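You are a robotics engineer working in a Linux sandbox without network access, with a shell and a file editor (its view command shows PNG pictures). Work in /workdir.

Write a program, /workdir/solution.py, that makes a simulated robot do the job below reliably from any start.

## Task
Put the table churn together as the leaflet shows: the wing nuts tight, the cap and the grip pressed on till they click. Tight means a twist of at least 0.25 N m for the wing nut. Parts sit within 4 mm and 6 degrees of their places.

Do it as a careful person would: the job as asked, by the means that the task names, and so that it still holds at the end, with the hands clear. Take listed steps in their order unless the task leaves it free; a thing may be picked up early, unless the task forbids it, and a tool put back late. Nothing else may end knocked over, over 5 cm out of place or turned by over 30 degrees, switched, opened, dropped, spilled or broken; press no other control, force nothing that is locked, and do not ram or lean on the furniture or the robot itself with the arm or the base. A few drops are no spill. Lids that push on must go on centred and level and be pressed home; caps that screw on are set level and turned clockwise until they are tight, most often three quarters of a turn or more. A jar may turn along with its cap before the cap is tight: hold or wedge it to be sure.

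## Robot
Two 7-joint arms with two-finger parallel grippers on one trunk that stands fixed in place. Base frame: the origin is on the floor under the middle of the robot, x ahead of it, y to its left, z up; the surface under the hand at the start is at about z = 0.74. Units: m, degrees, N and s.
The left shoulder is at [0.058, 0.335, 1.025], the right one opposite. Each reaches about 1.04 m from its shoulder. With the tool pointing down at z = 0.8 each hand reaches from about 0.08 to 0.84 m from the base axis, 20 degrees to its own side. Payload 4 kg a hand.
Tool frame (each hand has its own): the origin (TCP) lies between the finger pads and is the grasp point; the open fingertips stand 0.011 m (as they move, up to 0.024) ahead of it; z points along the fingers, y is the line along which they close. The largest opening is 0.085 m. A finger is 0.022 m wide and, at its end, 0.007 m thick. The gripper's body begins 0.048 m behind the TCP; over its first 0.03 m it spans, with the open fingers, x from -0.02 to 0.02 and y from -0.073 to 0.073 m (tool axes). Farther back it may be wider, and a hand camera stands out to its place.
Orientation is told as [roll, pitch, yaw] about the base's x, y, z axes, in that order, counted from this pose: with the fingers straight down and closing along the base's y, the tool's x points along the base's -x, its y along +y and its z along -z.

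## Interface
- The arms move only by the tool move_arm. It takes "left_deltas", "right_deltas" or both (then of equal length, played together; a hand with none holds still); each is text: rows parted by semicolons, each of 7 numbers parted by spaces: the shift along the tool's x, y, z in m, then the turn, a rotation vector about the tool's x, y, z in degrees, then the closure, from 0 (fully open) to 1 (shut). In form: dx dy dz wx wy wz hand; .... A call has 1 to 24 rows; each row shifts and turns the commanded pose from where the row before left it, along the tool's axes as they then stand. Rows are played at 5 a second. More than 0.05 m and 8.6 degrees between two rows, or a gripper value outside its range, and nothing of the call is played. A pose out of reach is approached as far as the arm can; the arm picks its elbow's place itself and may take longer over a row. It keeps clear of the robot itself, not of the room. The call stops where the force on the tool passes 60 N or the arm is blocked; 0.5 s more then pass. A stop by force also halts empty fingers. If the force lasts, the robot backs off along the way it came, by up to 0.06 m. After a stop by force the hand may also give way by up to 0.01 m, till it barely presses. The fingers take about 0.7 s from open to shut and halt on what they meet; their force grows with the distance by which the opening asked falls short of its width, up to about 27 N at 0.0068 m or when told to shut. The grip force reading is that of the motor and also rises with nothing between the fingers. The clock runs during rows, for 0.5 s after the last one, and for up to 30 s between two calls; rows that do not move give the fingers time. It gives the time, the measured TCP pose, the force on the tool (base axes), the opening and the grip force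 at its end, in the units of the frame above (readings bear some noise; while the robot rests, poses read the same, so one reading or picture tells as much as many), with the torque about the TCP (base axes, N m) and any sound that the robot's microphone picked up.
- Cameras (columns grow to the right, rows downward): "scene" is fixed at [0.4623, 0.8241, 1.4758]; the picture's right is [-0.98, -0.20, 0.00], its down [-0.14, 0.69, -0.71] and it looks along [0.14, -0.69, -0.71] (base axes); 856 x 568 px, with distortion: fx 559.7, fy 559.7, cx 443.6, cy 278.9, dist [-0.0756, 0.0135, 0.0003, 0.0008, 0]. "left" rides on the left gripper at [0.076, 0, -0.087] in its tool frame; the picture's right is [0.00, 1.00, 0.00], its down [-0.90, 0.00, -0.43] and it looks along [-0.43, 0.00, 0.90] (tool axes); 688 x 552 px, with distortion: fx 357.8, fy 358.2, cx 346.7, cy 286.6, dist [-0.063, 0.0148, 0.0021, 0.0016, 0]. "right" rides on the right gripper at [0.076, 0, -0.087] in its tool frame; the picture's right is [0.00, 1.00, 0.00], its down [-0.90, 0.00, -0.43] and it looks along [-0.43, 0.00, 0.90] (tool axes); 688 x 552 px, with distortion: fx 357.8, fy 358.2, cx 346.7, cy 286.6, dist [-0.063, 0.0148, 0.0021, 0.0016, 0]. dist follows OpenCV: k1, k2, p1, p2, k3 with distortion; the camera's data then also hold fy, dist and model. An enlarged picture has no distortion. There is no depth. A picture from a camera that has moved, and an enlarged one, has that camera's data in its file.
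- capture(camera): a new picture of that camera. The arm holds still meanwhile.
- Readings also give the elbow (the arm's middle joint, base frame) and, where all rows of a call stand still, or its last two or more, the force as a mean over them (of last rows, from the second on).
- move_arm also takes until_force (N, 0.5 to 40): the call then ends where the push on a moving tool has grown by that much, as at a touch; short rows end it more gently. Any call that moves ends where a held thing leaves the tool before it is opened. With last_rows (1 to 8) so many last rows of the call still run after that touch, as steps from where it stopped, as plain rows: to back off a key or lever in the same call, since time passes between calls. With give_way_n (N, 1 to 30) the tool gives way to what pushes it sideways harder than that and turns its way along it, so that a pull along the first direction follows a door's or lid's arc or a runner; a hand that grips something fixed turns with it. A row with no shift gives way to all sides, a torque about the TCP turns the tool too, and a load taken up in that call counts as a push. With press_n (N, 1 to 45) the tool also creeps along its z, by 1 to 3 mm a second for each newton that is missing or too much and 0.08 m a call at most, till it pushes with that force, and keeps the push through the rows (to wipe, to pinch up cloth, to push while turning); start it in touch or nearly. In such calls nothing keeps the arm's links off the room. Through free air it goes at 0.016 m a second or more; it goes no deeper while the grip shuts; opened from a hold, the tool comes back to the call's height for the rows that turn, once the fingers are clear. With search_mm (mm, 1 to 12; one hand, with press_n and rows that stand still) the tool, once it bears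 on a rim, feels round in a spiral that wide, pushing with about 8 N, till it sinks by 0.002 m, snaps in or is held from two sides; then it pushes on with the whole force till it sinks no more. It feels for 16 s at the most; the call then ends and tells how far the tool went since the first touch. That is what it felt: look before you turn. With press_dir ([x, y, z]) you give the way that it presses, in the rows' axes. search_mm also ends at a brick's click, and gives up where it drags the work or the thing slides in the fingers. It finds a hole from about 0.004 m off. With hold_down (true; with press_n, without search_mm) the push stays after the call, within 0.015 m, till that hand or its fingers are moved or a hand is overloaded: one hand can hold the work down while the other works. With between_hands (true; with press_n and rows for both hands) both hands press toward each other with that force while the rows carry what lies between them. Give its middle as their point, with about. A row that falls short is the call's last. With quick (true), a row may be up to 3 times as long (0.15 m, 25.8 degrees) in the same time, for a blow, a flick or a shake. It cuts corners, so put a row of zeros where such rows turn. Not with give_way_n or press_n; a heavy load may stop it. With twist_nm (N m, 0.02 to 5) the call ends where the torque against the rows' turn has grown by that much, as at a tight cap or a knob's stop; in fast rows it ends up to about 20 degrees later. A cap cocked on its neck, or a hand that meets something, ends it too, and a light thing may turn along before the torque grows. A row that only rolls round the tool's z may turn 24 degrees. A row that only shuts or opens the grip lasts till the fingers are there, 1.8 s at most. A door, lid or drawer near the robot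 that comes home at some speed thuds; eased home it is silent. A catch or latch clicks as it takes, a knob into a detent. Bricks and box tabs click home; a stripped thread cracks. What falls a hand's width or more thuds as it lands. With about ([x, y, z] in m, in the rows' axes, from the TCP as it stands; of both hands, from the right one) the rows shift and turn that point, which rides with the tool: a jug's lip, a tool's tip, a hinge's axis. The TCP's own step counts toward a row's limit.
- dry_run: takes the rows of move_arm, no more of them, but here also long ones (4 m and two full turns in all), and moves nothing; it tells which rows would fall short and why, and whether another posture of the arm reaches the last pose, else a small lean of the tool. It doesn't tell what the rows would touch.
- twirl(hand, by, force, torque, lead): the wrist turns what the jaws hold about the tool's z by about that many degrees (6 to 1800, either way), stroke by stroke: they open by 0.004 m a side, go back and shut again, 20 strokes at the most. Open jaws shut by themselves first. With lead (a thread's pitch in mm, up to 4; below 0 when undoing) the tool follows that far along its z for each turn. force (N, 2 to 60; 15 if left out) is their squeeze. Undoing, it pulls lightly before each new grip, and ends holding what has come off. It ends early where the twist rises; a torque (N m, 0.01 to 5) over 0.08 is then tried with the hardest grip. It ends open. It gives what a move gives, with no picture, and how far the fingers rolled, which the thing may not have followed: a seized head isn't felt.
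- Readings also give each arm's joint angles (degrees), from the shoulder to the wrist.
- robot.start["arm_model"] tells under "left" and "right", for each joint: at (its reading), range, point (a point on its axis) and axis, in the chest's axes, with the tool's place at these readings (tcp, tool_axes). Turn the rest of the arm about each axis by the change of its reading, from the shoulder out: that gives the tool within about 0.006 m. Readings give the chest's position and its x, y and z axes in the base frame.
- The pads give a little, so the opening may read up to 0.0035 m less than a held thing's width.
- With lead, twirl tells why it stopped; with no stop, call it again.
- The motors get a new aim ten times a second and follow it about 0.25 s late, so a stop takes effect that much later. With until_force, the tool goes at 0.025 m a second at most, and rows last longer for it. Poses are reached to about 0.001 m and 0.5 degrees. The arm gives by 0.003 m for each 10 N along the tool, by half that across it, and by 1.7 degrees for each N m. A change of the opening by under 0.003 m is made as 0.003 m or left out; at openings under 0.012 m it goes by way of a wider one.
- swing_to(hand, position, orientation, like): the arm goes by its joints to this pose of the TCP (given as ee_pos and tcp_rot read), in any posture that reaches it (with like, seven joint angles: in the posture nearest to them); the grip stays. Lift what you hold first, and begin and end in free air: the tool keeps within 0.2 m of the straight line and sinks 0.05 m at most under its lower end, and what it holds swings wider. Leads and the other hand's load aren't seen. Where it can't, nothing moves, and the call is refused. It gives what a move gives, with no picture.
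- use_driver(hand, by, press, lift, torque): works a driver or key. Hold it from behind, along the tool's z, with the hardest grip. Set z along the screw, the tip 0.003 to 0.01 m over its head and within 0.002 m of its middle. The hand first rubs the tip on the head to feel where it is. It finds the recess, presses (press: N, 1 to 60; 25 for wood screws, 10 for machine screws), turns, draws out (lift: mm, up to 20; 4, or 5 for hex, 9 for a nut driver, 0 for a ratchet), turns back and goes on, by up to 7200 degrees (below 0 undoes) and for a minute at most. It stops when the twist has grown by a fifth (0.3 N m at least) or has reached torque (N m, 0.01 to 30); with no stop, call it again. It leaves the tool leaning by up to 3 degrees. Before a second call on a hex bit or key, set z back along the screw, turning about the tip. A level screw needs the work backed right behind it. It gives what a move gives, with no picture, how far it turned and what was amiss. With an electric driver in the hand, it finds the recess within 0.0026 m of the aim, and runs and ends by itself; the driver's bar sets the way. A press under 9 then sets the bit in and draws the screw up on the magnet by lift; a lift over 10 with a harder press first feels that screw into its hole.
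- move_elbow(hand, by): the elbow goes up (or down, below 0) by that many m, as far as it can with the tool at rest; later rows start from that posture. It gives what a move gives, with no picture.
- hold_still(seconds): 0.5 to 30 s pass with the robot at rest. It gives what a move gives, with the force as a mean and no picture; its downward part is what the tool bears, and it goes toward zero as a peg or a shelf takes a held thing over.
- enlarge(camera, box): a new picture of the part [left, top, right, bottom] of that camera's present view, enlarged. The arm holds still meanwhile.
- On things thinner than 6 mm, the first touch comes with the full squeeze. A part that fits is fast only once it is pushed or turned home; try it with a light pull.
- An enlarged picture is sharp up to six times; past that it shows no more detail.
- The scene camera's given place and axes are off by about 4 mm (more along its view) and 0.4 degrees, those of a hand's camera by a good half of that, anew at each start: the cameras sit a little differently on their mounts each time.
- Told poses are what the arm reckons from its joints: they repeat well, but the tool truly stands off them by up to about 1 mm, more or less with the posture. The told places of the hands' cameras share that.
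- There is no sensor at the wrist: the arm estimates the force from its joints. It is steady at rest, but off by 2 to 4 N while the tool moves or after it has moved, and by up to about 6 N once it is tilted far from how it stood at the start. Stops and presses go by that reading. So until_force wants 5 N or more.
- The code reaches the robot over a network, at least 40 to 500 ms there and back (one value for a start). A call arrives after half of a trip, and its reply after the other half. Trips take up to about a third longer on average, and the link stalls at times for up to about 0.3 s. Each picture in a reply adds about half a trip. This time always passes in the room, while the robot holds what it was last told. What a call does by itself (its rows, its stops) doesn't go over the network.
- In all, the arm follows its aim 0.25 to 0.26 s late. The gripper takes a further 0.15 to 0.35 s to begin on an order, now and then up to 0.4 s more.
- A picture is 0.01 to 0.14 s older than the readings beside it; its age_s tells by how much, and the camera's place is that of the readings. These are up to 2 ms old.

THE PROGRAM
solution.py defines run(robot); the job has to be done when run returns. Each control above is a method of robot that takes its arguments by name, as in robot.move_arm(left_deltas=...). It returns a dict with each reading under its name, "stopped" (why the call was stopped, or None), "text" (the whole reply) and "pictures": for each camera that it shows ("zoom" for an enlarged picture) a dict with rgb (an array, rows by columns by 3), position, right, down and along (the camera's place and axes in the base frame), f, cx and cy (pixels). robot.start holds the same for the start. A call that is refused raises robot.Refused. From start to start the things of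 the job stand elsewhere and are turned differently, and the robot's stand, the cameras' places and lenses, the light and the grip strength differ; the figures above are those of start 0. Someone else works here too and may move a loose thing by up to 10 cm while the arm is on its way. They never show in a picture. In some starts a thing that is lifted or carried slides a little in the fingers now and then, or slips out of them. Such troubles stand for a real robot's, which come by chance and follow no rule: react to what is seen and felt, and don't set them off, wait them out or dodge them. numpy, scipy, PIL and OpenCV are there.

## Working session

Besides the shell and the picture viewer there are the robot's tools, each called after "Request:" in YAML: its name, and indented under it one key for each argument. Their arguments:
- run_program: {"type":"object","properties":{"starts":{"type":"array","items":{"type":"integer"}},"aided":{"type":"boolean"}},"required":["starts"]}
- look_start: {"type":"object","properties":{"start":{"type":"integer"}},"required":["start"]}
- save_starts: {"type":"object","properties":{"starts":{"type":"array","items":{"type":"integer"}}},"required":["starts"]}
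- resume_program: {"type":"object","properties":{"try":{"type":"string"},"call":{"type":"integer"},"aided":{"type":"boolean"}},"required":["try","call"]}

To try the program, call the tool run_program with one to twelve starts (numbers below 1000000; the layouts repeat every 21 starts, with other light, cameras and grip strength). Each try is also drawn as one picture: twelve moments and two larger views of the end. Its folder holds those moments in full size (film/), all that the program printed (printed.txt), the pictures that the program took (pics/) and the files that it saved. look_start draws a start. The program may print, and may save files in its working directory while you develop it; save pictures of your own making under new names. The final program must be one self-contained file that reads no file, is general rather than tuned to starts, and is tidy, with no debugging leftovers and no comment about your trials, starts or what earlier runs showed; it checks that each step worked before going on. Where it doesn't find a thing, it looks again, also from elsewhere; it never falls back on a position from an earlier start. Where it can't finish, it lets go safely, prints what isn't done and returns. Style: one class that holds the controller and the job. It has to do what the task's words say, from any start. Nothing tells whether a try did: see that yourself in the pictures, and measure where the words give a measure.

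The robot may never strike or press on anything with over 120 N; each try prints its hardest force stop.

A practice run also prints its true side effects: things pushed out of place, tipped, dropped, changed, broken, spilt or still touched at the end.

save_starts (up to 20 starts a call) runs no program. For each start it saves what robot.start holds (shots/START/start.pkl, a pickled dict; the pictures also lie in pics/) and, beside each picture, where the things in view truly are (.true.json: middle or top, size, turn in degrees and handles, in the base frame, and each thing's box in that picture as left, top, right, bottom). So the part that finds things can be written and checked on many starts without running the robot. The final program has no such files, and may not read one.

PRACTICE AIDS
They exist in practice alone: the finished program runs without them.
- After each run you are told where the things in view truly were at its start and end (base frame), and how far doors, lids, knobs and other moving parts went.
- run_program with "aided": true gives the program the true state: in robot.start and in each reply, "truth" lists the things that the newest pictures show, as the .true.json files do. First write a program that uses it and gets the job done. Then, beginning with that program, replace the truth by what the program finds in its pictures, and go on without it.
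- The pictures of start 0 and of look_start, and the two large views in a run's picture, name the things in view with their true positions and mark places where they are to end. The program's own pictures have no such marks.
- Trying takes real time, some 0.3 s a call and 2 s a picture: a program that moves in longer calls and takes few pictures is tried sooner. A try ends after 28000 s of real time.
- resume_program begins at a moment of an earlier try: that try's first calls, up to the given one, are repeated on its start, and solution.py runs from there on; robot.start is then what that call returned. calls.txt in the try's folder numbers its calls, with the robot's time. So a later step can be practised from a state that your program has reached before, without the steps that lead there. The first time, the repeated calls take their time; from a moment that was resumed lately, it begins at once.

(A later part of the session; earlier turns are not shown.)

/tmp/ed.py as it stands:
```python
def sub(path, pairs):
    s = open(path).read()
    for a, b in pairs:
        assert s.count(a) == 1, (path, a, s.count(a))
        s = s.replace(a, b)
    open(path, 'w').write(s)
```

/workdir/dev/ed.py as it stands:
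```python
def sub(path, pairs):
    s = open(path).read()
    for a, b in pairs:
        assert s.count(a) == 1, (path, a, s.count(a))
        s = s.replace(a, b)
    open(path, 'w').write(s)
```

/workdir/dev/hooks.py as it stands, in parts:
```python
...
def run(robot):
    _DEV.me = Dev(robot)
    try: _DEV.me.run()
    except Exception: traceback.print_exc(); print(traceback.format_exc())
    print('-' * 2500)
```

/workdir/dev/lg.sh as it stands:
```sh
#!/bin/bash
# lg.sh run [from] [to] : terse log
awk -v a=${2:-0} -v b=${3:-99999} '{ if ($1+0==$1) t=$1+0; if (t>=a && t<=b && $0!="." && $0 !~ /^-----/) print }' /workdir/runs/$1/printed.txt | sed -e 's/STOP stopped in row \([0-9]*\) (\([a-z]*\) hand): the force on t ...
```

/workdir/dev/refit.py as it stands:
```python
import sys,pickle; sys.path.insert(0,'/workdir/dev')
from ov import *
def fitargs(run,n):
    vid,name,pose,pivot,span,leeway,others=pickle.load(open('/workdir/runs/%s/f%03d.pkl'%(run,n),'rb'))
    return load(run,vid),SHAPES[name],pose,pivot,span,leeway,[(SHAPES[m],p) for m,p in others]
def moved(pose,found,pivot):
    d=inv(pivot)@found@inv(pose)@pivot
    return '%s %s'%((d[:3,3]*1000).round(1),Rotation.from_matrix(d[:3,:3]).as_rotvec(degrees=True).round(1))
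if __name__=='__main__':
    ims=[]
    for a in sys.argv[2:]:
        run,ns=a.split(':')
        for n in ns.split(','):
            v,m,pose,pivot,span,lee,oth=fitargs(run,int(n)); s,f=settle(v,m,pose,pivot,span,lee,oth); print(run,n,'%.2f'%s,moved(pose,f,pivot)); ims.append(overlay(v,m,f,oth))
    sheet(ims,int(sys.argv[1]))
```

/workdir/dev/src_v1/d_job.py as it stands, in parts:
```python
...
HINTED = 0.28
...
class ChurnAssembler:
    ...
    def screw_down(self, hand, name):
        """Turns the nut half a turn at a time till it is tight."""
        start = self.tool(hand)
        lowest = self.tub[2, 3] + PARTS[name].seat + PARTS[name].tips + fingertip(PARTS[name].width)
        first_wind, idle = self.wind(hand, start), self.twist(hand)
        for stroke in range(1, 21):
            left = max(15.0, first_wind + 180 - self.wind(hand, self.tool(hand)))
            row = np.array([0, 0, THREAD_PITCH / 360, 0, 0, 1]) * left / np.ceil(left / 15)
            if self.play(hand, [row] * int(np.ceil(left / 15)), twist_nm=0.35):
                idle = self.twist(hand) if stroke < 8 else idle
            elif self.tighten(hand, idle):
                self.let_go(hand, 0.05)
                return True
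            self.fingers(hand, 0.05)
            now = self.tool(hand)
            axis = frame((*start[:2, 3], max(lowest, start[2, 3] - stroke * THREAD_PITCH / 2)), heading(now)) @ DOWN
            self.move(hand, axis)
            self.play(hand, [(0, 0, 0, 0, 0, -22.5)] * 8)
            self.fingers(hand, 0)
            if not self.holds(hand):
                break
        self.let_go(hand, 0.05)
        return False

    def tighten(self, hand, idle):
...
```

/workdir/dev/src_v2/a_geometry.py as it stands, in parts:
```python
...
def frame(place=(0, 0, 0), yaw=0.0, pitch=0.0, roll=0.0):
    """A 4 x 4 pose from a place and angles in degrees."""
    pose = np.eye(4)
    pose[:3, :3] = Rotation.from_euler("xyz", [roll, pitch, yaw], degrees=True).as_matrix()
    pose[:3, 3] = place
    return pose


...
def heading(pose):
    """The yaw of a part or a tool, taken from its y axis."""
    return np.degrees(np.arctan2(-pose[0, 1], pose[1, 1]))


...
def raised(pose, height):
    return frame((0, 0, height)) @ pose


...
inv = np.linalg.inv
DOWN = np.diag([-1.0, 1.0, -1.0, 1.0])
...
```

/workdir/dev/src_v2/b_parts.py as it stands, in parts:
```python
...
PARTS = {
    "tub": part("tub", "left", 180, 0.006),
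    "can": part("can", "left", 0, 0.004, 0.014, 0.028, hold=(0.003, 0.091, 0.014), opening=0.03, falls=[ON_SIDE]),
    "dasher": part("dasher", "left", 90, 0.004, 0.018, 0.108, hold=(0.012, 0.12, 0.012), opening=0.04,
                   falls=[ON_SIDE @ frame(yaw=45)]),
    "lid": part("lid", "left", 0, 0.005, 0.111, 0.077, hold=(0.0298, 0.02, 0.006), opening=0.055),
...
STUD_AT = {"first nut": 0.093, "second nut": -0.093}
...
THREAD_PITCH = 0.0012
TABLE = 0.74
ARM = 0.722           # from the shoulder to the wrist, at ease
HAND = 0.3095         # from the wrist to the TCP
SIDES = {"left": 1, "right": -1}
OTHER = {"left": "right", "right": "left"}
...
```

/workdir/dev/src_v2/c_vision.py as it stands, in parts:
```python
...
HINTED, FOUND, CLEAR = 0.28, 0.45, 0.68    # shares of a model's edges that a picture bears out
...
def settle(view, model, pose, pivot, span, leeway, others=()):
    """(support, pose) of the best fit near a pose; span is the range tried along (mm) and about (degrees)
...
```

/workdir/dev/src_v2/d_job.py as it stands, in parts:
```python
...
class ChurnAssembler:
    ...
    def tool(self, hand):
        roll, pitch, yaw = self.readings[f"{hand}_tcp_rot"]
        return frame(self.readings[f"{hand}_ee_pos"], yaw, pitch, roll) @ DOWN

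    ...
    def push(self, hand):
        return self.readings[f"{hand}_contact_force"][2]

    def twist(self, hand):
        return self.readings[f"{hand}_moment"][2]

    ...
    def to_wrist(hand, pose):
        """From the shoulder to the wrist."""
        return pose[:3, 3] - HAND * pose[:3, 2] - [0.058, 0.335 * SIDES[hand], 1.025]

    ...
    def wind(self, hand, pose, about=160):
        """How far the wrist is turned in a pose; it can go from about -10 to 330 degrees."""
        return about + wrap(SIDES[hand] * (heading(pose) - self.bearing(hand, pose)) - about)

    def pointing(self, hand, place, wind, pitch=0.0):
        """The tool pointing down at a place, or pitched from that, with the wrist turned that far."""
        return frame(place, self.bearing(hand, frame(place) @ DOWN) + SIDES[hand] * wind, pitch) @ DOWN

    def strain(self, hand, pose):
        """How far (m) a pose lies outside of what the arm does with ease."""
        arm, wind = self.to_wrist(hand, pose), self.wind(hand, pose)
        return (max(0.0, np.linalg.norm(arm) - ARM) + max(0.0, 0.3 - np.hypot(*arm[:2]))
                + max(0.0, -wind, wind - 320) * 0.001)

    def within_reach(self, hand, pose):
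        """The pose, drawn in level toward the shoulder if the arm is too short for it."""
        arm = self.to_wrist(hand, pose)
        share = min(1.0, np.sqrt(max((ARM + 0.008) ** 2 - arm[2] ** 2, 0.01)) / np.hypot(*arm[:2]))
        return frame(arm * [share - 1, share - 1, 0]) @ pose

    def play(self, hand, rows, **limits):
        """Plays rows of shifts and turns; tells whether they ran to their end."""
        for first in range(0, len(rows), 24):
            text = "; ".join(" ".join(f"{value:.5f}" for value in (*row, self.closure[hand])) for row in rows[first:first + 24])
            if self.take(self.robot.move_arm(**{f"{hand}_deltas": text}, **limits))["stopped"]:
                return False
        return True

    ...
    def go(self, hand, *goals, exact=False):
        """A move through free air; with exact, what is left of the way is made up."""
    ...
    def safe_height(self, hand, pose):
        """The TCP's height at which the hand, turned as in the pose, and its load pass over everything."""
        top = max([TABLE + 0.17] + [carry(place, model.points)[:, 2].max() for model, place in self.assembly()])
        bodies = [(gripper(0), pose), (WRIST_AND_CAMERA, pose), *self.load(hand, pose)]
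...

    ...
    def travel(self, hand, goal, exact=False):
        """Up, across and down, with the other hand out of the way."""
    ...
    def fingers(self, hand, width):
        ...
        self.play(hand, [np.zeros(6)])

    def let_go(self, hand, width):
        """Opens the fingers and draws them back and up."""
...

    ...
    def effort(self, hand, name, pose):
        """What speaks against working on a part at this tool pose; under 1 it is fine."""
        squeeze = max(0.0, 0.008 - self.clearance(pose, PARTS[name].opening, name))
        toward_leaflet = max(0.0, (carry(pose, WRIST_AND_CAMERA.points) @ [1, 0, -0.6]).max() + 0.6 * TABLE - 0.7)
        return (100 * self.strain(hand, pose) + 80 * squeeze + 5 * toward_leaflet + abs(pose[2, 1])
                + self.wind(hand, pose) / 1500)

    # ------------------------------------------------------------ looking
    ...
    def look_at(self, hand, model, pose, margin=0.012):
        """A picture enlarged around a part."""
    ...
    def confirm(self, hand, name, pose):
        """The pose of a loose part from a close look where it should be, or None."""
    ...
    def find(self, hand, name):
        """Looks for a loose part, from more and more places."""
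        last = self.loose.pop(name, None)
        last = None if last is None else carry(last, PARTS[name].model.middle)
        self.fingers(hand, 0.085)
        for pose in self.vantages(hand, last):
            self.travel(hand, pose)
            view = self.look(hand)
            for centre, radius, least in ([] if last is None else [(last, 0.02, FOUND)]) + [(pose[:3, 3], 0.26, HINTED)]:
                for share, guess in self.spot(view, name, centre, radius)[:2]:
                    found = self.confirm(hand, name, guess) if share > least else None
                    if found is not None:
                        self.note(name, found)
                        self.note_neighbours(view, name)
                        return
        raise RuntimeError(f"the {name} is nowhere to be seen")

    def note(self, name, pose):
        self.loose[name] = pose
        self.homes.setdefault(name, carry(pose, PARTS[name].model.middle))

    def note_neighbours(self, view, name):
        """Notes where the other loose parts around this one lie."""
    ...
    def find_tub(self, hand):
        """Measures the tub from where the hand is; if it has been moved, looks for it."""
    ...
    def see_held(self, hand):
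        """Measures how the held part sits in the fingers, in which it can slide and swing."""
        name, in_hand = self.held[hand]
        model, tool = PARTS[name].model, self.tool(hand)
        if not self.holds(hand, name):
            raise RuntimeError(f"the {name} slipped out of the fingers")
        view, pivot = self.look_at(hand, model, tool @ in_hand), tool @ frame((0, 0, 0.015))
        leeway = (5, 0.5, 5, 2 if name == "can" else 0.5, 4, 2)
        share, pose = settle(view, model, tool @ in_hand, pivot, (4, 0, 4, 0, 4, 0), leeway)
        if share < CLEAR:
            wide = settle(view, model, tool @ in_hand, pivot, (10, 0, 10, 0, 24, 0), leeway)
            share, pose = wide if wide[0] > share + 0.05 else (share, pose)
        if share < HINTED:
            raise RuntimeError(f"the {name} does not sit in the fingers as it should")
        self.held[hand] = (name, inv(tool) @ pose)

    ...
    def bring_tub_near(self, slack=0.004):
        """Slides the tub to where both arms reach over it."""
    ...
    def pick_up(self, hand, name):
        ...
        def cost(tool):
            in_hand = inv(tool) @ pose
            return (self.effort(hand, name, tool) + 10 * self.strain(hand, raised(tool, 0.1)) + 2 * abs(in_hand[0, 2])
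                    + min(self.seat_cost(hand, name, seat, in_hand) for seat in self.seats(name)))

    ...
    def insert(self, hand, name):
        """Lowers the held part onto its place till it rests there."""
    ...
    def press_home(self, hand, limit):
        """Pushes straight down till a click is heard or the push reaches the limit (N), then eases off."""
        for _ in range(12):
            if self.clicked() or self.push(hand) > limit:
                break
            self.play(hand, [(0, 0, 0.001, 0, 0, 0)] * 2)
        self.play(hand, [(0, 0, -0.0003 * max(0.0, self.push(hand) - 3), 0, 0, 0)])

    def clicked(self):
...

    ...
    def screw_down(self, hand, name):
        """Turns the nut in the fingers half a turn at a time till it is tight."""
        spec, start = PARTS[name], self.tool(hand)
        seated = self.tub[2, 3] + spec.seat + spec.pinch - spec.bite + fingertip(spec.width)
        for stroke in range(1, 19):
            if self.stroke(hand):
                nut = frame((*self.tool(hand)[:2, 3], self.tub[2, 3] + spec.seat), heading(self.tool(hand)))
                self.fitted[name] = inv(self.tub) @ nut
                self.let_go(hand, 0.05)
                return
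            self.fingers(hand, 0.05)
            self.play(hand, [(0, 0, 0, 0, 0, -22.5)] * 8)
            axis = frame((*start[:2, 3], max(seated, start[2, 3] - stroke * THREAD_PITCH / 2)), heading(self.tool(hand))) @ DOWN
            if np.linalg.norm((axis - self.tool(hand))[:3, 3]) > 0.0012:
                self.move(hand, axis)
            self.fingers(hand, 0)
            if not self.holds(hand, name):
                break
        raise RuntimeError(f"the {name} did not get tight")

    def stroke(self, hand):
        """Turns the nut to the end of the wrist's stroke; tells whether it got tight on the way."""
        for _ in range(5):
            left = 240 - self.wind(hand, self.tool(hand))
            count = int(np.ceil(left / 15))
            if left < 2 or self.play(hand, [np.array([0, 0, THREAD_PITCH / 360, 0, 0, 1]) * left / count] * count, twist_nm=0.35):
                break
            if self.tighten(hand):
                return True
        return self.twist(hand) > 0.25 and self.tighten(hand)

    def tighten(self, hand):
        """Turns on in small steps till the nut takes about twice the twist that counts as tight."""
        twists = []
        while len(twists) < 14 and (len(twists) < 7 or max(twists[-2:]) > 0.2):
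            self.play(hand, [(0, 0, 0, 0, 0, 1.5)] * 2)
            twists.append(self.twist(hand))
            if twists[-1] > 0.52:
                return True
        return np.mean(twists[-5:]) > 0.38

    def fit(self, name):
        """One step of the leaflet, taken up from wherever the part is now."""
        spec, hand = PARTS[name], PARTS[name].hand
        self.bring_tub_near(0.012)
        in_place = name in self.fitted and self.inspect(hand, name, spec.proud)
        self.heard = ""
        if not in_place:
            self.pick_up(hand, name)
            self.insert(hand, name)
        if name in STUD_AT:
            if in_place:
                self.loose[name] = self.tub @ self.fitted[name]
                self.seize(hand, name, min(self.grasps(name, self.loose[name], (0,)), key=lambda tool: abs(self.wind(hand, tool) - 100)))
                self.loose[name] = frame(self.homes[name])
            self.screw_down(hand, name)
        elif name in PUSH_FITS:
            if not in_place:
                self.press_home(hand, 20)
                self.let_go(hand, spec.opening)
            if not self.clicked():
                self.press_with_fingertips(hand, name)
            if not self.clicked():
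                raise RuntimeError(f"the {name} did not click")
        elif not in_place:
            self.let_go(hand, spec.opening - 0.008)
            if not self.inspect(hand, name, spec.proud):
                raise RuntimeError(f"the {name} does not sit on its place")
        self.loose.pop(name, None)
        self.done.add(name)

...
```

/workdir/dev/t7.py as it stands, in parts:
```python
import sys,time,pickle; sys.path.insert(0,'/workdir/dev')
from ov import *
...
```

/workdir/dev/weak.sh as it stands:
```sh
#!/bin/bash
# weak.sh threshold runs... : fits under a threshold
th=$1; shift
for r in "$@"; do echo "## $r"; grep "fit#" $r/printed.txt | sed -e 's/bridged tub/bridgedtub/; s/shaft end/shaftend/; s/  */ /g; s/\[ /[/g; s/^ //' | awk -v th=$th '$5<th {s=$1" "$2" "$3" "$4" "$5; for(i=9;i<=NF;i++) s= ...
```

```bash
cd /workdir && for s in 0 1 2 3 5 8; do awk '/===/{if(n)printf "%s:%d ",name,n; n=0; name=$4} / shut /{n++} END{print ""}' runs/022_start$s/printed.txt; done
cat > /tmp/e2.py <<'EOF'
import sys; sys.path.insert(0,'/workdir/dev')
from ed import sub
sub('src/d_job.py', [
('''        arm, wind = self.to_wrist(hand, pose), self.wind(hand, pose)
        return (max(0.0, np.linalg.norm(arm) - ARM) + max(0.0, 0.3 - np.hypot(*arm[:2]))
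                + max(0.0, -wind, wind - 320) * 0.001)
''','''        arm, wind = self.to_wrist(hand, pose), self.wind(hand, pose)
        length = np.linalg.norm(arm)
        slope = np.arccos(np.clip((FOREARM ** 2 + length ** 2 - UPPER_ARM ** 2) / (2 * FOREARM * length), -1, 1))
        bend = np.degrees(np.arccos(arm @ pose[:3, 2] / length) - slope)
        return (max(0.0, length - ARM) + max(0.0, 0.3 - np.hypot(*arm[:2]))
                + (max(0.0, -wind, wind - 320) + max(0.0, bend - 110)) * 0.001)
'''),
('''        return (100 * self.strain(hand, pose) + 80 * squeeze + 5 * toward_leaflet + abs(pose[2, 1])
                + self.wind(hand, pose) / 1500)
''','''        return (100 * self.strain(hand, pose) + 10 * self.strain(hand, raised(pose, 0.15)) + 80 * squeeze
                + 5 * toward_leaflet + abs(pose[2, 1]) + self.wind(hand, pose) / 1500)
'''),
('''            return (self.effort(hand, name, tool) + 10 * self.strain(hand, raised(tool, 0.1)) + 2 * abs(in_hand[0, 2])
''','''            return (self.effort(hand, name, tool) + 2 * abs(in_hand[0, 2])
'''),
('''        view, pivot = self.look_at(hand, model, tool @ in_hand), tool @ frame((0, 0, 0.015))
        leeway = (5, 0.5, 5, 2 if name == "can" else 0.5, 4, 2)
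        share, pose = settle(view, model, tool @ in_hand, pivot, (4, 0, 4, 0, 4, 0), leeway)
        if share < CLEAR:
            wide = settle(view, model, tool @ in_hand, pivot, (10, 0, 10, 0, 24, 0), leeway)
            share, pose = wide if wide[0] > share + 0.05 else (share, pose)
        if share < HINTED:
''','''        view, pivot = self.look_at(hand, model, tool @ in_hand, 0.02), tool @ frame((0, 0, 0.015))
        leeway = {"can": (5, 1.5, 5, 2, 4, 2), "dasher": (5, 0.5, 5, 0.5, 4, 9)}.get(name, (5, 0.5, 5, 0.5, 4, 2))
        spin = 45 if name == "dasher" else 10 if PARTS[name].period else 0
        share, pose = 0.0, tool @ in_hand
        for span in ((4, 0, 4, 0, 4, 0), (6, 0, 12, 0, 3, spin), (10, 0, 14, 0, 24, 0)):
            if share < CLEAR:
                wider = settle(view, model, tool @ in_hand, pivot, span, leeway)
                share, pose = wider if wider[0] > share + 0.04 else (share, pose)
        if share < HINTED:
'''),
('''                    found = self.confirm(hand, name, guess) if share > least else None
                    if found is not None:
                        self.note(name, found)
                        self.note_neighbours(view, name)
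                        return
''','''                    found = self.confirm(hand, name, guess) if share > least else None
                    if found is not None and share < CLEAR:
                        self.go(hand, self.within_reach(hand, frame((-0.03, 0.04, 0.02)) @ pose))
                        found = self.confirm(hand, name, found)
                    if found is not None:
                        self.note(name, found)
                        self.note_neighbours(view, name)
                        return
'''),
('''        """Looks for a loose part, from more and more places."""''',
 '''        """Looks for a loose part, from more and more places; a doubtful find has to bear a look from aside."""'''),
('''        spec, start = PARTS[name], self.tool(hand)
        seated''','''        spec, start, idle = PARTS[name], self.tool(hand), []
        seated'''),
('''            if self.stroke(hand):
                nut = frame((*self.tool(hand)[:2, 3], self.tub[2, 3] + spec.seat), heading(self.tool(hand)))
                self.fitted[name] = inv(self.tub) @ nut
                self.let_go(hand, 0.05)
                return
''','''            if self.stroke(hand, np.median(idle) if len(idle) > 3 else 0.1):
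                self.fitted[name] = frame((STUD_AT[name], 0, spec.seat), heading(self.tool(hand)) - heading(self.tub))
                self.let_go(hand, 0.05)
                return
            idle.append(self.twist(hand))
'''),
('''    def stroke(self, hand):
        """Turns the nut to the end of the wrist's stroke; tells whether it got tight on the way."""''',
'''    def stroke(self, hand, idle):
        """Turns the nut to the end of the wrist's stroke; tells whether it got tight on the way.

        idle is the twist that the arm reads while the nut runs free."""'''),
('''            if self.tighten(hand):
                return True
        return self.twist(hand) > 0.25 and self.tighten(hand)

    def tighten(self, hand):
        """Turns on in small steps till the nut takes about twice the twist that counts as tight."""
        twists = []
        while len(twists) < 14 and (len(twists) < 7 or max(twists[-2:]) > 0.2):
            self.play(hand, [(0, 0, 0, 0, 0, 1.5)] * 2)
            twists.append(self.twist(hand))
            if twists[-1] > 0.52:
                return True
        return np.mean(twists[-5:]) > 0.38
''','''            if self.tighten(hand, idle):
                return True
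        return self.twist(hand) - idle > 0.2 and self.tighten(hand, idle)

    def tighten(self, hand, idle):
        """Turns on in small steps till the nut has taken more than the twist that counts as tight in several of them."""
        twists = []
        while len(twists) < 14 and (len(twists) < 7 or max(twists[-2:]) > 0.15):
            self.play(hand, [(0, 0, 0, 0, 0, 1.5)] * 2)
            twists.append(self.twist(hand) - idle)
            if twists[-1] > 2.5 * TIGHT or sum(twist > 1.1 * TIGHT for twist in twists) >= 4:
                return True
        return False
'''),
('''        self.loose.pop(name, None)
        self.done.add(name)
''','''        self.loose.pop(name, None)
        self.done.add(name)
        if name in STUD_AT:
            self.fingers(hand, 0.085)
            self.travel(hand, self.pointing(hand, (*self.tub[:2, 3], self.safe_height(hand, DOWN) + 0.04), 60))
            self.find_tub(hand)
'''),
('''        spec, hand = PARTS[name], PARTS[name].hand
        self.bring_tub_near(0.012)
''','''        spec, hand = PARTS[name], PARTS[name].hand
        if name in self.done:
            return
        self.bring_tub_near(0.012)
'''),
])
sub('src/b_parts.py', [
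('''TABLE = 0.74
''','''TIGHT = 0.25          # N m
TABLE = 0.74
UPPER_ARM, FOREARM = 0.421, 0.3145
'''),
])
EOF
python3 /tmp/e2.py && python3 dev/build.py dev && OMP_NUM_THREADS=1 python3 dev/t7.py | tail -20 | cut -c1-140
```

```text
real:1 can:1 dasher:2 lid:1 bridge:1 first:13 second:13 crank:1 cap:3 grip:1 real:1 
real:1 can:1 dasher:1 lid:1 bridge:1 first:13 second:13 crank:1 cap:1 grip:1 real:1 
real:2 can:1 dasher:1 lid:1 bridge:1 first:13 second:13 crank:1 cap:1 grip:2 real:1 
real:1 can:1 dasher:1 lid:1 bridge:1 first:13 second:13 crank:1 cap:3 grip:3 real:1 
real:1 can:1 dasher:1 lid:1 bridge:1 first:13 second:13 crank:1 cap:3 grip:2 real:1 
real:1 can:1 dasher:1 lid:1 bridge:1 first:13 second:13 crank:3 cap:1 grip:2 real:1 
0  pick [711. 281. 785.] wind 5 pitch 0 slant -90 eff 0.00 -> place [591. 284. 785.] wind 9 pitch 0 cost 2.04 lean 90
45  pick [668. 396. 784.] wind 213 pitch -25 slant 65 eff 0.70 -> place [547. 290. 869.] wind 94 pitch 65 cost 0.15 lean 0
90  pick [553. 450. 779.] wind 51 pitch 65 slant -25 eff 0.03 -> place [556. 277. 875.] wind 140 pitch -25 cost 0.15 lean 0
135  pick [434. 400. 779.] wind 79 pitch 65 slant -25 eff 0.48 -> place [556. 277. 875.] wind 140 pitch -25 cost 0.15 lean 0
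180  pick [395. 281. 785.] wind 9 pitch 0 slant 90 eff 0.01 -> place [515. 278. 785.] wind 11 pitch -0 cost 2.05 lean 90
225  pick [438. 166. 784.] wind 87 pitch -25 slant 65 eff 0.06 -> place [547. 290. 869.] wind 94 pitch 65 cost 0.15 lean 0
270  pick [553. 134. 779.] wind 81 pitch 65 slant 155 eff 0.05 -> place [568. 258. 779.] wind 100 pitch 65 cost 2.15 lean 90
315  pick [665. 169. 785.] wind 150 pitch 0 slant 90 eff 0.10 -> place [515. 278. 785.] wind 11 pitch -0 cost 2.05 lean 90
0  pick [ 569. -331.  773.] wind 180 pitch -25 slant 65 eff 0.12 -> place [ 547. -344.  779.] wind 94 pitch 65 cost 0.13 lean 0
45  pick [ 565. -323.  773.] wind 145 pitch -25 slant 65 eff 0.10 -> place [ 547. -344.  779.] wind 94 pitch 65 cost 0.13 lean 0
90  pick [ 557. -319.  773.] wind 106 pitch -25 slant 65 eff 0.07 -> place [ 547. -344.  779.] wind 94 pitch 65 cost 0.13 lean 0
135  pick [ 549. -323.  773.] wind 60 pitch -25 slant 65 eff 0.04 -> place [ 547. -344.  779.] wind 94 pitch 65 cost 0.13 lean 0
180  pick [ 545. -331.  773.] wind 1 pitch -25 slant 65 eff 0.00 -> place [ 547. -344.  779.] wind 94 pitch 65 cost 0.13 lean 0
225  pick [ 544. -344.  767.] wind 99 pitch 65 slant -25 eff 0.07 -> place [ 564. -323.  786.] wind 140 pitch -25 cost 0.14 lean 0
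270  pick [ 557. -350.  767.] wind 59 pitch 65 slant -25 eff 0.04 -> place [ 564. -323.  786.] wind 140 pitch -25 cost 0.14 lean 0
315  pick [ 569. -343.  770.] wind 30 pitch 50 slant -40 eff 0.11 -> place [ 566. -320.  784.] wind 144 pitch -40 cost 0.15 lean 0
cap  pick [ 582. -257.  773.] wind 163 pitch -25 slant 65 eff 0.11 -> place [ 565. -276.  765.] wind 95 pitch 65 cost 0.12 lean 0
0.2657637596130371
cap  pick [ 566. -261.  773.] wind 11 pitch -25 slant 155 eff 0.01 -> place [ 563. -279.  765.] wind 95 pitch 65 cost 2.12 lean 90
0.10829329490661621
```

```bash
cd /workdir && W=150 dev/lg.sh 022_start0 735 773 | sed -e 's/ J .*//' -e 's/ l0.[0-9]//' | cut -c1-110; echo; W=150 dev/lg.sh 022_start3 765 800 | sed -e 's/ J .*//' -e 's/ l0.[0-9]//' | cut -c1-110
```

```text
 738.3 touch 6
 740.1 touch 3
 741.4 lower from [-0.2 -0.1 23.5] to [0.5 0.6 6.3] tcp [489.4 78.8 940.4] y-17.4 F [-0.6 1. -1.4] Mz -0.06 o 
 742.4 play tcp [489.4 78.8 940.3] y-17.4 F [-1. 0.8 0.9] Mz -0.06 o 22.0
 743.3 play tcp [489.4 78.9 940.2] y-17.4 F [-1.3 0.3 3.8] Mz -0.05 o 22.0
 744.3 play tcp [489.6 79.1 940.2] y-17.4 F [-1.6 -0.2 6.7] Mz -0.06 o 22.0
 745.4 play tcp [489.7 79.5 940.3] y-17.4 F [-1.9 -0.7 9.5] Mz -0.06 o 22.0
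 746.3 play tcp [489.9 79.8 940.2] y-17.5 F [-2.4 -1.1 12.3] Mz -0.05 o 22.0
 747.3 play tcp [489.6 79.6 940.1] y-17.5 F [-0.3 -0.3 15.6] Mz -0.07 o 22.0
 748.3 play tcp [489.8 79.9 939.9] y-17.5 F [-1.7 -1.6 20. ] Mz -0.12 o 22.0
 749.3 play tcp [489.9 79.8 938.7] y-17.5 F [-2. -3.5 20.1] Mz -0.12 o 22.0
 754.4 shut tcp [489.6 78.9 968.1] y-17.5 F [-1. 1.1 -0.1] Mz -0.38 o 0.0
 758.1 touch 6
 759.9 touch 3
 761.1 lower from [-0.1 0.1 20.1] to [0. 0.7 6.4] tcp [489.3 79.2 952.9] y-17.5 F [-1.1 0. -0.6] Mz 0.02 o 0.0
 762.1 play tcp [489.4 79.3 952.9] y-17.5 F [-1.2 -0.2 1.8] Mz 0.03 o 0.0
 763.0 play tcp [489.6 79.7 952.8] y-17.5 F [-1.6 -0.6 4.7] Mz 0.03 o 0.0
 764.0 play tcp [489.9 79.7 952.8] y-17.5 F [-1.8 0.5 7.2] Mz 0.03 o 0.0
 765.0 play tcp [489.7 79.8 952.7] y-17.5 F [-1.2 0.9 8.8] Mz 0.05 o 0.0
 766.0 play tcp [489.7 79.9 952.6] y-17.6 F [-2.9 0.8 12.5] Mz 0.02 o 0.0
 767.0 play tcp [489.8 80.1 952.6] y-17.6 F [-2.2 -1. 15.5] Mz 0.01 o 0.0
 767.9 play tcp [489.9 80.2 952.5] y-17.6 F [-2.3 -2.5 17.7] Mz 0.01 o 0.0
 768.9 play tcp [490.1 80.2 952.6] y-17.6 F [-2.5 -3. 20.5] Mz 0.01 o 0.0
 768.9 HEARD snap
 769.9 play tcp [489.9 80.1 951.7] y-17.6 F [-3.3 -3.5 21.8] Mz 0.07 o 0.0
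 771.4 shut tcp [489.8 79.8 951.8] y-17.6 F [-2.1 -0.8 14.8] Mz 0.05 o 0.0
 772.8 TRUE churn tub [0.488, 0.078, 0.825] 72.0 0 [0.74, 0.91]
 772.8 TRUE shaft cap [0.489, 0.08, 0.92] -84.0 0 [0.911, 0.928]
 772.8 === fit grip real 1029 cpu 56

 765.6 touch 3
 767.0 lower from [0.1 -0.3 41.8] to [-0. 0.4 6.5] tcp [556.1 78. 955.2] y-16.0 F [-0.2 -3. 1.4] Mz 0.13 o 24.
 768.1 play tcp [556.1 77.9 955.1] y-16.0 F [-0.3 -3.3 4. ] Mz 0.12 o 24.8
 769.2 play tcp [556.1 78. 955. ] y-16.0 F [-0.8 -3.9 6.5] Mz 0.11 o 24.8
 770.3 play tcp [556.2 78.1 955. ] y-16.0 F [-1.2 -4.1 9.2] Mz 0.12 o 24.8
 771.4 play tcp [556.3 78.2 954.9] y-16.0 F [-1.6 -4.7 11.5] Mz 0.15 o 24.8
 772.5 play tcp [556.6 78.2 954.5] y-16.0 F [-1.6 -5. 13.6] Mz 0.17 o 24.8
 773.6 play tcp [556.5 78.2 953.6] y-16.0 F [-1. -3.5 14.1] Mz 0.17 o 24.8
 774.7 play tcp [556.6 78.5 951.1] y-16.0 F [-1.2 -3.3 13.4] Mz 0.26 o 24.8
 775.8 play tcp [556.6 78.1 949.3] y-16.0 l1.0 F [-1.1 -2.7 13.5] Mz 0.14 o 24.8
 777.0 play tcp [556.9 78.7 947.3] y-16.0 l1.0 F [-1.5 -2.3 13.9] Mz 0.18 o 24.8
 778.1 play tcp [556.6 78.4 946.5] y-16.0 l1.0 F [-1.7 -2.6 15. ] Mz 0.17 o 24.8
 779.2 play tcp [556.9 78.5 944. ] y-16.0 l1.0 F [-1.3 -2.3 14.9] Mz 0.10 o 24.8
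 780.3 play tcp [557.2 78.4 940.3] y-16.0 F [-1.1 -2. 13.3] Mz 0.16 o 24.5
 786.0 shut tcp [555.9 78.1 987.9] y-16.0 F [0.7 -0.2 0.7] Mz 0.11 o 0.0
 788.6 touch 5
 791.7 lower from [-0.5 0.1 19.8] to [0.4 0.6 5.3] tcp [556.8 78.3 981.2] y-16.0 F [-2.4 -1.6 9.1] Mz 0.22 o 0
 792.8 play tcp [556.6 78.3 981.1] y-16.0 F [-1.8 -1.2 10.9] Mz 0.24 o 0.0
 794.0 play tcp [556.7 78.4 981. ] y-16.0 F [-1.8 -0.9 13.1] Mz 0.27 o 0.0
 795.0 play tcp [556.8 78.4 981. ] y-16.0 F [-2.1 -1.5 15.7] Mz 0.15 o 0.0
 796.1 play tcp [556.6 78.4 980.9] y-16.1 F [-1.5 -1.5 18.7] Mz 0.18 o 0.0
 796.1 HEARD snap
 797.3 play tcp [556.3 78.5 980.5] y-16.1 F [-2. -3.1 20.9] Mz 0.14 o 0.0
 799.1 shut tcp [556.4 78.3 980.5] y-16.1 F [-1.8 -2.5 14.2] Mz 0.15 o 0.0
```

```bash
cd /workdir && cat > /tmp/e3.py <<'EOF'
import sys; sys.path.insert(0,'/workdir/dev')
from ed import sub
sub('src/d_job.py', [
('''        """Pushes straight down till a click is heard or the push reaches the limit (N), then eases off."""
        for _ in range(12):
            if self.clicked() or self.push(hand) > limit:
                break
            self.play(hand, [(0, 0, 0.001, 0, 0, 0)] * 2)
        self.play(hand, [(0, 0, -0.0003 * max(0.0, self.push(hand) - 3), 0, 0, 0)])
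''','''        """Pushes straight down till it clicks, the push reaches the limit (N) or the fingers slide; then eases off."""
        floor = self.tool(hand)[2, 3] - 0.006
        for _ in range(24):
            if self.clicked() or self.push(hand) > limit or self.tool(hand)[2, 3] < floor:
                break
            self.play(hand, [(0, 0, 0.001, 0, 0, 0)] * 2)
        self.play(hand, [(0, 0, -GIVE * max(0.0, self.push(hand) - 3), 0, 0, 0)])
'''),
])
sub('src/b_parts.py', [
('''SIDES = {''','''GIVE = 0.0007         # m that the arm gives for each newton of push
SIDES = {'''),
])
sub('dev/hooks.py', [("    print('-' * 2500)\n", "    print('-' * 1500)\n")])
EOF
python3 /tmp/e3.py && python3 dev/build.py dev && cat > dev/sum.sh <<'EOF'
#!/bin/bash
# sum.sh runs... : troubles and twist readings
for r in "$@"; do echo "## $r $(grep -E '^ *[0-9.]+ ===  park' $r/printed.txt | awk '{print $1}')"; grep -E "Trouble|SLIP|Not done|REACH|slide|Traceback|Error" $r/printed.txt | sed -e 's/out of reach, approached as far as the arm can//; s/  */ /g' | cut -c1-${W:-140}
awk '/===/{p=($4=="first"||$4=="second"); if(s)print s; s=p?"  "$4":":""; n=0} p&&/torque grew/{s=s" |"; n=1} p&&n&&/ play /{for(i=1;i<=NF;i++) if($i=="Mz") s=s" "$(i+1)} p&&/TRUE churn/{s=s" tub "$8}' $r/printed.txt | cut -c1-200; done
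EOF
chmod +x dev/sum.sh; dev/sum.sh runs/022_start0
```

```text
## runs/022_start0 836.5
 10.6 slide left [627.1 128.9 735.4] y101.5 l0.0 -> [527.1 78.9 735.4] y101.5 l0.0 strain 0.099 -> 0.000
Trouble: the dasher does not sit in the fingers as it should
Trouble: the lid is no longer where it was
  first: | 0.09 0.15 0.14 0.17 0.07 0.06 -0.09 -0.02 0.11 0.06 -0.08 0.07 | -0.16 0.13 0.38 0.42 0.36 0.38 0.41 0.38 0.33 0.35 0.41 0.44 0.42 0.31 0.45 tub 75.0
  second: | -0.10 0.08 0.08 0.27 0.56 tub 72.0
```

Request:
run_program:
  starts: [4,6,7,9,10,11,12,13,14,15,16,20]
  aided: true

```text
start 4: the program ran to its end; ended at 724 s after 453 calls; force stops 0; side effects: none; picture: runs/023_start4/film.png
truly, at the start (base frame, m): churn tub middle [0.42, -0.063, 0.825], turned -45.0 degrees; cream can middle [0.614, 0.262, 0.796], turned -87.0 degrees; dasher middle [0.544, 0.163, 0.826], turned -67.0 degrees; can lid middle [0.482, 0.28, 0.757], turned -172.0 degrees; red bridge middle [0.594, -0.308, 0.751], turned -17.0 degrees; black crank middle [0.48, -0.358, 0.766], turned 53.0 degrees; wing nut middle [0.655, -0.4, 0.754], turned -37.0 degrees; wing nut middle [0.636, -0.463, 0.754], turned -7.0 degrees; shaft cap middle [0.552, -0.395, 0.752], turned -171.0 degrees; wooden grip middle [0.555, -0.438, 0.767], turned -107.0 degrees; crank tray middle [0.574, -0.375, 0.747], turned -107.0 degrees; cream can tray middle [0.547, 0.213, 0.747], turned -87.0 degrees
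truly, at the end (base frame, m): churn tub middle [0.419, -0.062, 0.825], turned -47.0 degrees; cream can middle [0.419, -0.062, 0.806], turned -137.0 degrees; dasher middle [0.418, -0.062, 0.84], turned 41.0 degrees; can lid middle [0.418, -0.062, 0.864], turned -158.0 degrees; red bridge middle [0.418, -0.061, 0.889], turned -46.0 degrees; black crank middle [0.399, -0.08, 0.918], turned -138.0 degrees; wing nut middle [0.355, 0.006, 0.906], turned -34.0 degrees; wing nut middle [0.483, -0.129, 0.906], turned 126.0 degrees; shaft cap middle [0.418, -0.062, 0.92], turned -48.0 degrees; wooden grip middle [0.377, -0.099, 0.934], turned -8.0 degrees; crank tray middle [0.574, -0.374, 0.747], turned -107.0 degrees; cream can tray middle [0.546, 0.214, 0.747], turned -87.0 degrees
, 0.91]
 695.2   TRUE wooden grip [0.378, -0.022, 0.934] -95.0 0 [0.911, 0.957]
 695.2 ===  square_crank real 857 cpu 47
 699.3   fit#88 v91 bridged tub 0.66 [420.1 -62.  739.9] y133.5 l0.0 moved [ 0.1  0.1 -0. ] [-0.  -0.  -0.2]
 699.3   fit#89 v92 crank 0.74 [418.5 -61.6 895.5] y134.6 l0.2 moved [-1.4  0.3 -0.3] [ 0.1 -0.1 -0.3]
 706.0   lower from [ 0.  -0.1 40. ] to [ 0.3  0.4 -0.4] tcp [380.2 -22.  953.6] y-85.7 l0.1 F [-0.5  2.2  1.7] Mz 0.02 o 43.6 J [13, 31, -47, 93, 24, 66, 27]
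 707.6   shut tcp [380.2 -22.  953.6] y-85.6 l0.1 F [-0.3  2.4  1.8] Mz 0.04 o 24.5 J [13, 31, -47, 93, 24, 66, 27]
 712.6   play tcp [378.4 -99.1 953.3] y3.0 l0.2 F [0.4 1.1 1.1] Mz -0.10 o 24.5 J [-11, 38, -76, 102, 39, 71, 107]
 719.8   fit#90 v93 bridged tub 0.76 [420.2 -62.  740.2] y133.6 l0.0 moved [-0.   0.   0.3] [-0. -0.  0.]
 719.8   fit#91 v94 crank 0.75 [420.5 -63.  895.4] y-138.3 l0.5 moved [ 2.  -1.4 -0.4] [ 0.  -0.6 -1.9]
 719.8 ===  park right real 888 cpu 49
The churn is put together.
------------------------------------------------------------------------------------------------------------------------------------------------------------------------------------------------------------------------------------------------------------------------------------------------------------------------------------------------------------------------------------------------------------------------------------------------------------------------------------------------------------------------------------------------------------------------------------------------------------------------------------------------------------------------------------------------------------------------------------------------------------------------------------------------------------------------------------------------------------------------------------------------------------------------------------------------------------------------------------------------------------------------------------------------------------------------------------------------------------------------------------------------------------------------------------------------------------------------------------------------------------------------------------------------------------------------------------------------------------------------------------------------------------------------------------------------------------------------------------------------------------------------------------------------------------

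start 6: the program ran to its end; ended at 1001 s after 773 calls; force stops 0; side effects: none; picture: runs/023_start6/film.png
truly, at the start (base frame, m): churn tub middle [0.598, -0.034, 0.825], turned -150.0 degrees; cream can middle [0.65, 0.332, 0.796], turned -90.0 degrees; dasher middle [0.576, 0.236, 0.826], turned -70.0 degrees; can lid middle [0.505, 0.334, 0.757], turned -90.0 degrees; red bridge middle [0.554, -0.275, 0.751], turned 1.0 degrees; black crank middle [0.475, -0.372, 0.766], turned -81.0 degrees; wing nut middle [0.641, -0.343, 0.754], turned -19.0 degrees; wing nut middle [0.642, -0.409, 0.754], turned 11.0 degrees; shaft cap middle [0.556, -0.345, 0.752], turned -89.0 degrees; wooden grip middle [0.526, -0.39, 0.756], turned 170.0 degrees; crank tray middle [0.556, -0.345, 0.747], turned -89.0 degrees; cream can tray middle [0.58, 0.286, 0.747], turned -90.0 degrees
truly, at the end (base frame, m): churn tub middle [0.598, -0.034, 0.825], turned -150.0 degrees; cream can middle [0.598, -0.035, 0.806], turned -60.0 degrees; dasher middle [0.598, -0.036, 0.84], turned -60.0 degrees; can lid middle [0.598, -0.035, 0.864], turned -60.0 degrees; red bridge middle [0.555, -0.273, 0.751], turned -3.0 degrees; black crank middle [0.475, -0.372, 0.766], turned -81.0 degrees; wing nut middle [0.641, -0.343, 0.754], turned -19.0 degrees; wing nut middle [0.642, -0.409, 0.754], turned 11.0 degrees; shaft cap middle [0.556, -0.345, 0.752], turned -89.0 degrees; wooden grip middle [0.523, -0.39, 0.757], turned -166.0 degrees; crank tray middle [0.556, -0.344, 0.747], turned -89.0 degrees; cream can tray middle [0.58, 0.286, 0.747], turned -90.0 degrees
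f reach, approached as far as the arm can: row 1 (row 1: joint 1 at its end (1 is at the shoulder); shor
 984.0   REACH right hand out of reach, approached as far as the arm can: row 1 (row 1: joint 1 at its end (1 is at the shoulder); shor
Trouble: the right arm does not reach its aim
 990.7   STOP stopped in row 15 (right hand): the force on the tool changed by as much as was asked; the commanded pose now 
 994.2   STOP stopped in row 2 (right hand): the force on the tool changed by as much as was asked; the commanded pose now l
 995.3   lower from [-0.4  0.3 68.6] to [ 0.1 -0.   7.4] tcp [ 554.  -272.5  769.3] y-2.8 l0.5 F [ 0.5 -1.5  0.1] Mz -0.16 o 40.0 J [146, -79, 95, 97, 80, 83, 114]
 998.7   TRUE churn tub [0.598, -0.034, 0.825] -150.0 0 [0.74, 0.91]
 998.7   TRUE red bridge [0.555, -0.273, 0.751] -3.0 0 [0.744, 0.758]
 998.7 ===  park right real 936 cpu 135
Not done: the bridge, the first nut, the second nut, the crank, the cap, the grip, turning the crank across the bridge
---------------------------------------------------------------------------------------------------------------------------------------------------------------------------------------------------------------------------------------------------------------------------------------------------------------------------------------------------------------------------------------------------------------------------------------------------------------------------------------------------------------------------------------------------------------------------------------------------------------------------------------------------------------------------------------------------------------------------------------------------------------------------------------------------------------------------------------------------------------------------------------------------------------------------------------------------------------------------------------------------------------------------------------------------------------------------------------------------------------------------------------------------------------------------------------------------------------------------------------------------------------------------------------------------------------------------------------------------------------------------------------------------------------------------------------------------------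---------------------------------------------------------------------------------------------------

start 7: the program ran to its end; ended at 882 s after 399 calls; force stops 0; side effects: none; picture: runs/023_start7/film.png
truly, at the start (base frame, m): churn tub middle [0.674, 0.071, 0.825], turned -72.0 degrees; cream can middle [0.7, 0.421, 0.796], turned -89.0 degrees; dasher middle [0.626, 0.325, 0.826], turned -69.0 degrees; can lid middle [0.555, 0.422, 0.757], turned -89.0 degrees; red bridge middle [0.663, -0.161, 0.751], turned -4.0 degrees; black crank middle [0.544, -0.295, 0.766], turned 59.0 degrees; wing nut middle [0.743, -0.237, 0.754], turned -24.0 degrees; wing nut middle [0.738, -0.303, 0.754], turned 6.0 degrees; shaft cap middle [0.621, -0.287, 0.752], turned -19.0 degrees; wooden grip middle [0.568, -0.213, 0.756], turned -141.0 degrees; crank tray middle [0.658, -0.231, 0.747], turned -94.0 degrees; cream can tray middle [0.631, 0.375, 0.747], turned -89.0 degrees
truly, at the end (base frame, m): churn tub middle [0.579, 0.032, 0.825], turned -73.0 degrees; cream can middle [0.58, 0.031, 0.806], turned 5.0 degrees; dasher middle [0.58, 0.032, 0.84], turned -73.0 degrees; can lid middle [0.58, 0.031, 0.864], turned -73.0 degrees; red bridge middle [0.58, 0.033, 0.889], turned -73.0 degrees; black crank middle [0.544, -0.295, 0.766], turned 59.0 degrees; wing nut middle [0.607, -0.057, 0.906], turned -52.0 degrees; wing nut middle [0.552, 0.121, 0.906], turned -55.0 degrees; shaft cap middle [0.621, -0.287, 0.752], turned -19.0 degrees; wooden grip middle [0.566, -0.215, 0.757], turned -127.0 degrees; cream can tray middle [0.631, 0.375, 0.747], turned -89.0 degrees; crank tray middle [0.659, -0.23, 0.747], turned -94.0 degrees
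 531.4 -317.3  744.1] y59.4 l0.0 tool [ 531.4 -317.3  770.3] y-120.6 l0.0 wind 123 slant -0 effort 0.08
 863.5   fit#77 v83 crank 0.83 [ 531.5 -317.5  744.5] y59.4 l0.0 moved [ 0.1 -0.2  0.4] [-0. -0. -0.]
 869.2   STOP stopped in row 14 (right hand): the force on the tool changed by as much as was asked; the commanded pose now 
 873.1   STOP stopped in row 2 (right hand): the force on the tool changed by as much as was asked; the commanded pose now l
 874.6   lower from [ 0.1  0.2 61.5] to [-0.   0.3  4.5] tcp [ 531.5 -317.2  775.2] y-120.7 l0.3 F [-0.8 -3.7  1.7] Mz -0.03 o 46.5 J [-7, 43, -13, 100, 14, 38, 45]
Trouble: the fingers met something over the crank
 878.8   TRUE churn tub [0.579, 0.032, 0.825] -73.0 0 [0.74, 0.91]
 878.8   TRUE black crank [0.544, -0.295, 0.766] 59.0 0 [0.744, 0.789]
 878.8   TRUE bamboo tube tray [0.77, -0.353, 0.402] -90.0 0 [0.39, 0.414]
 878.8 ===  park right real 970 cpu 37
Not done: the crank, the cap, the grip, turning the crank across the bridge
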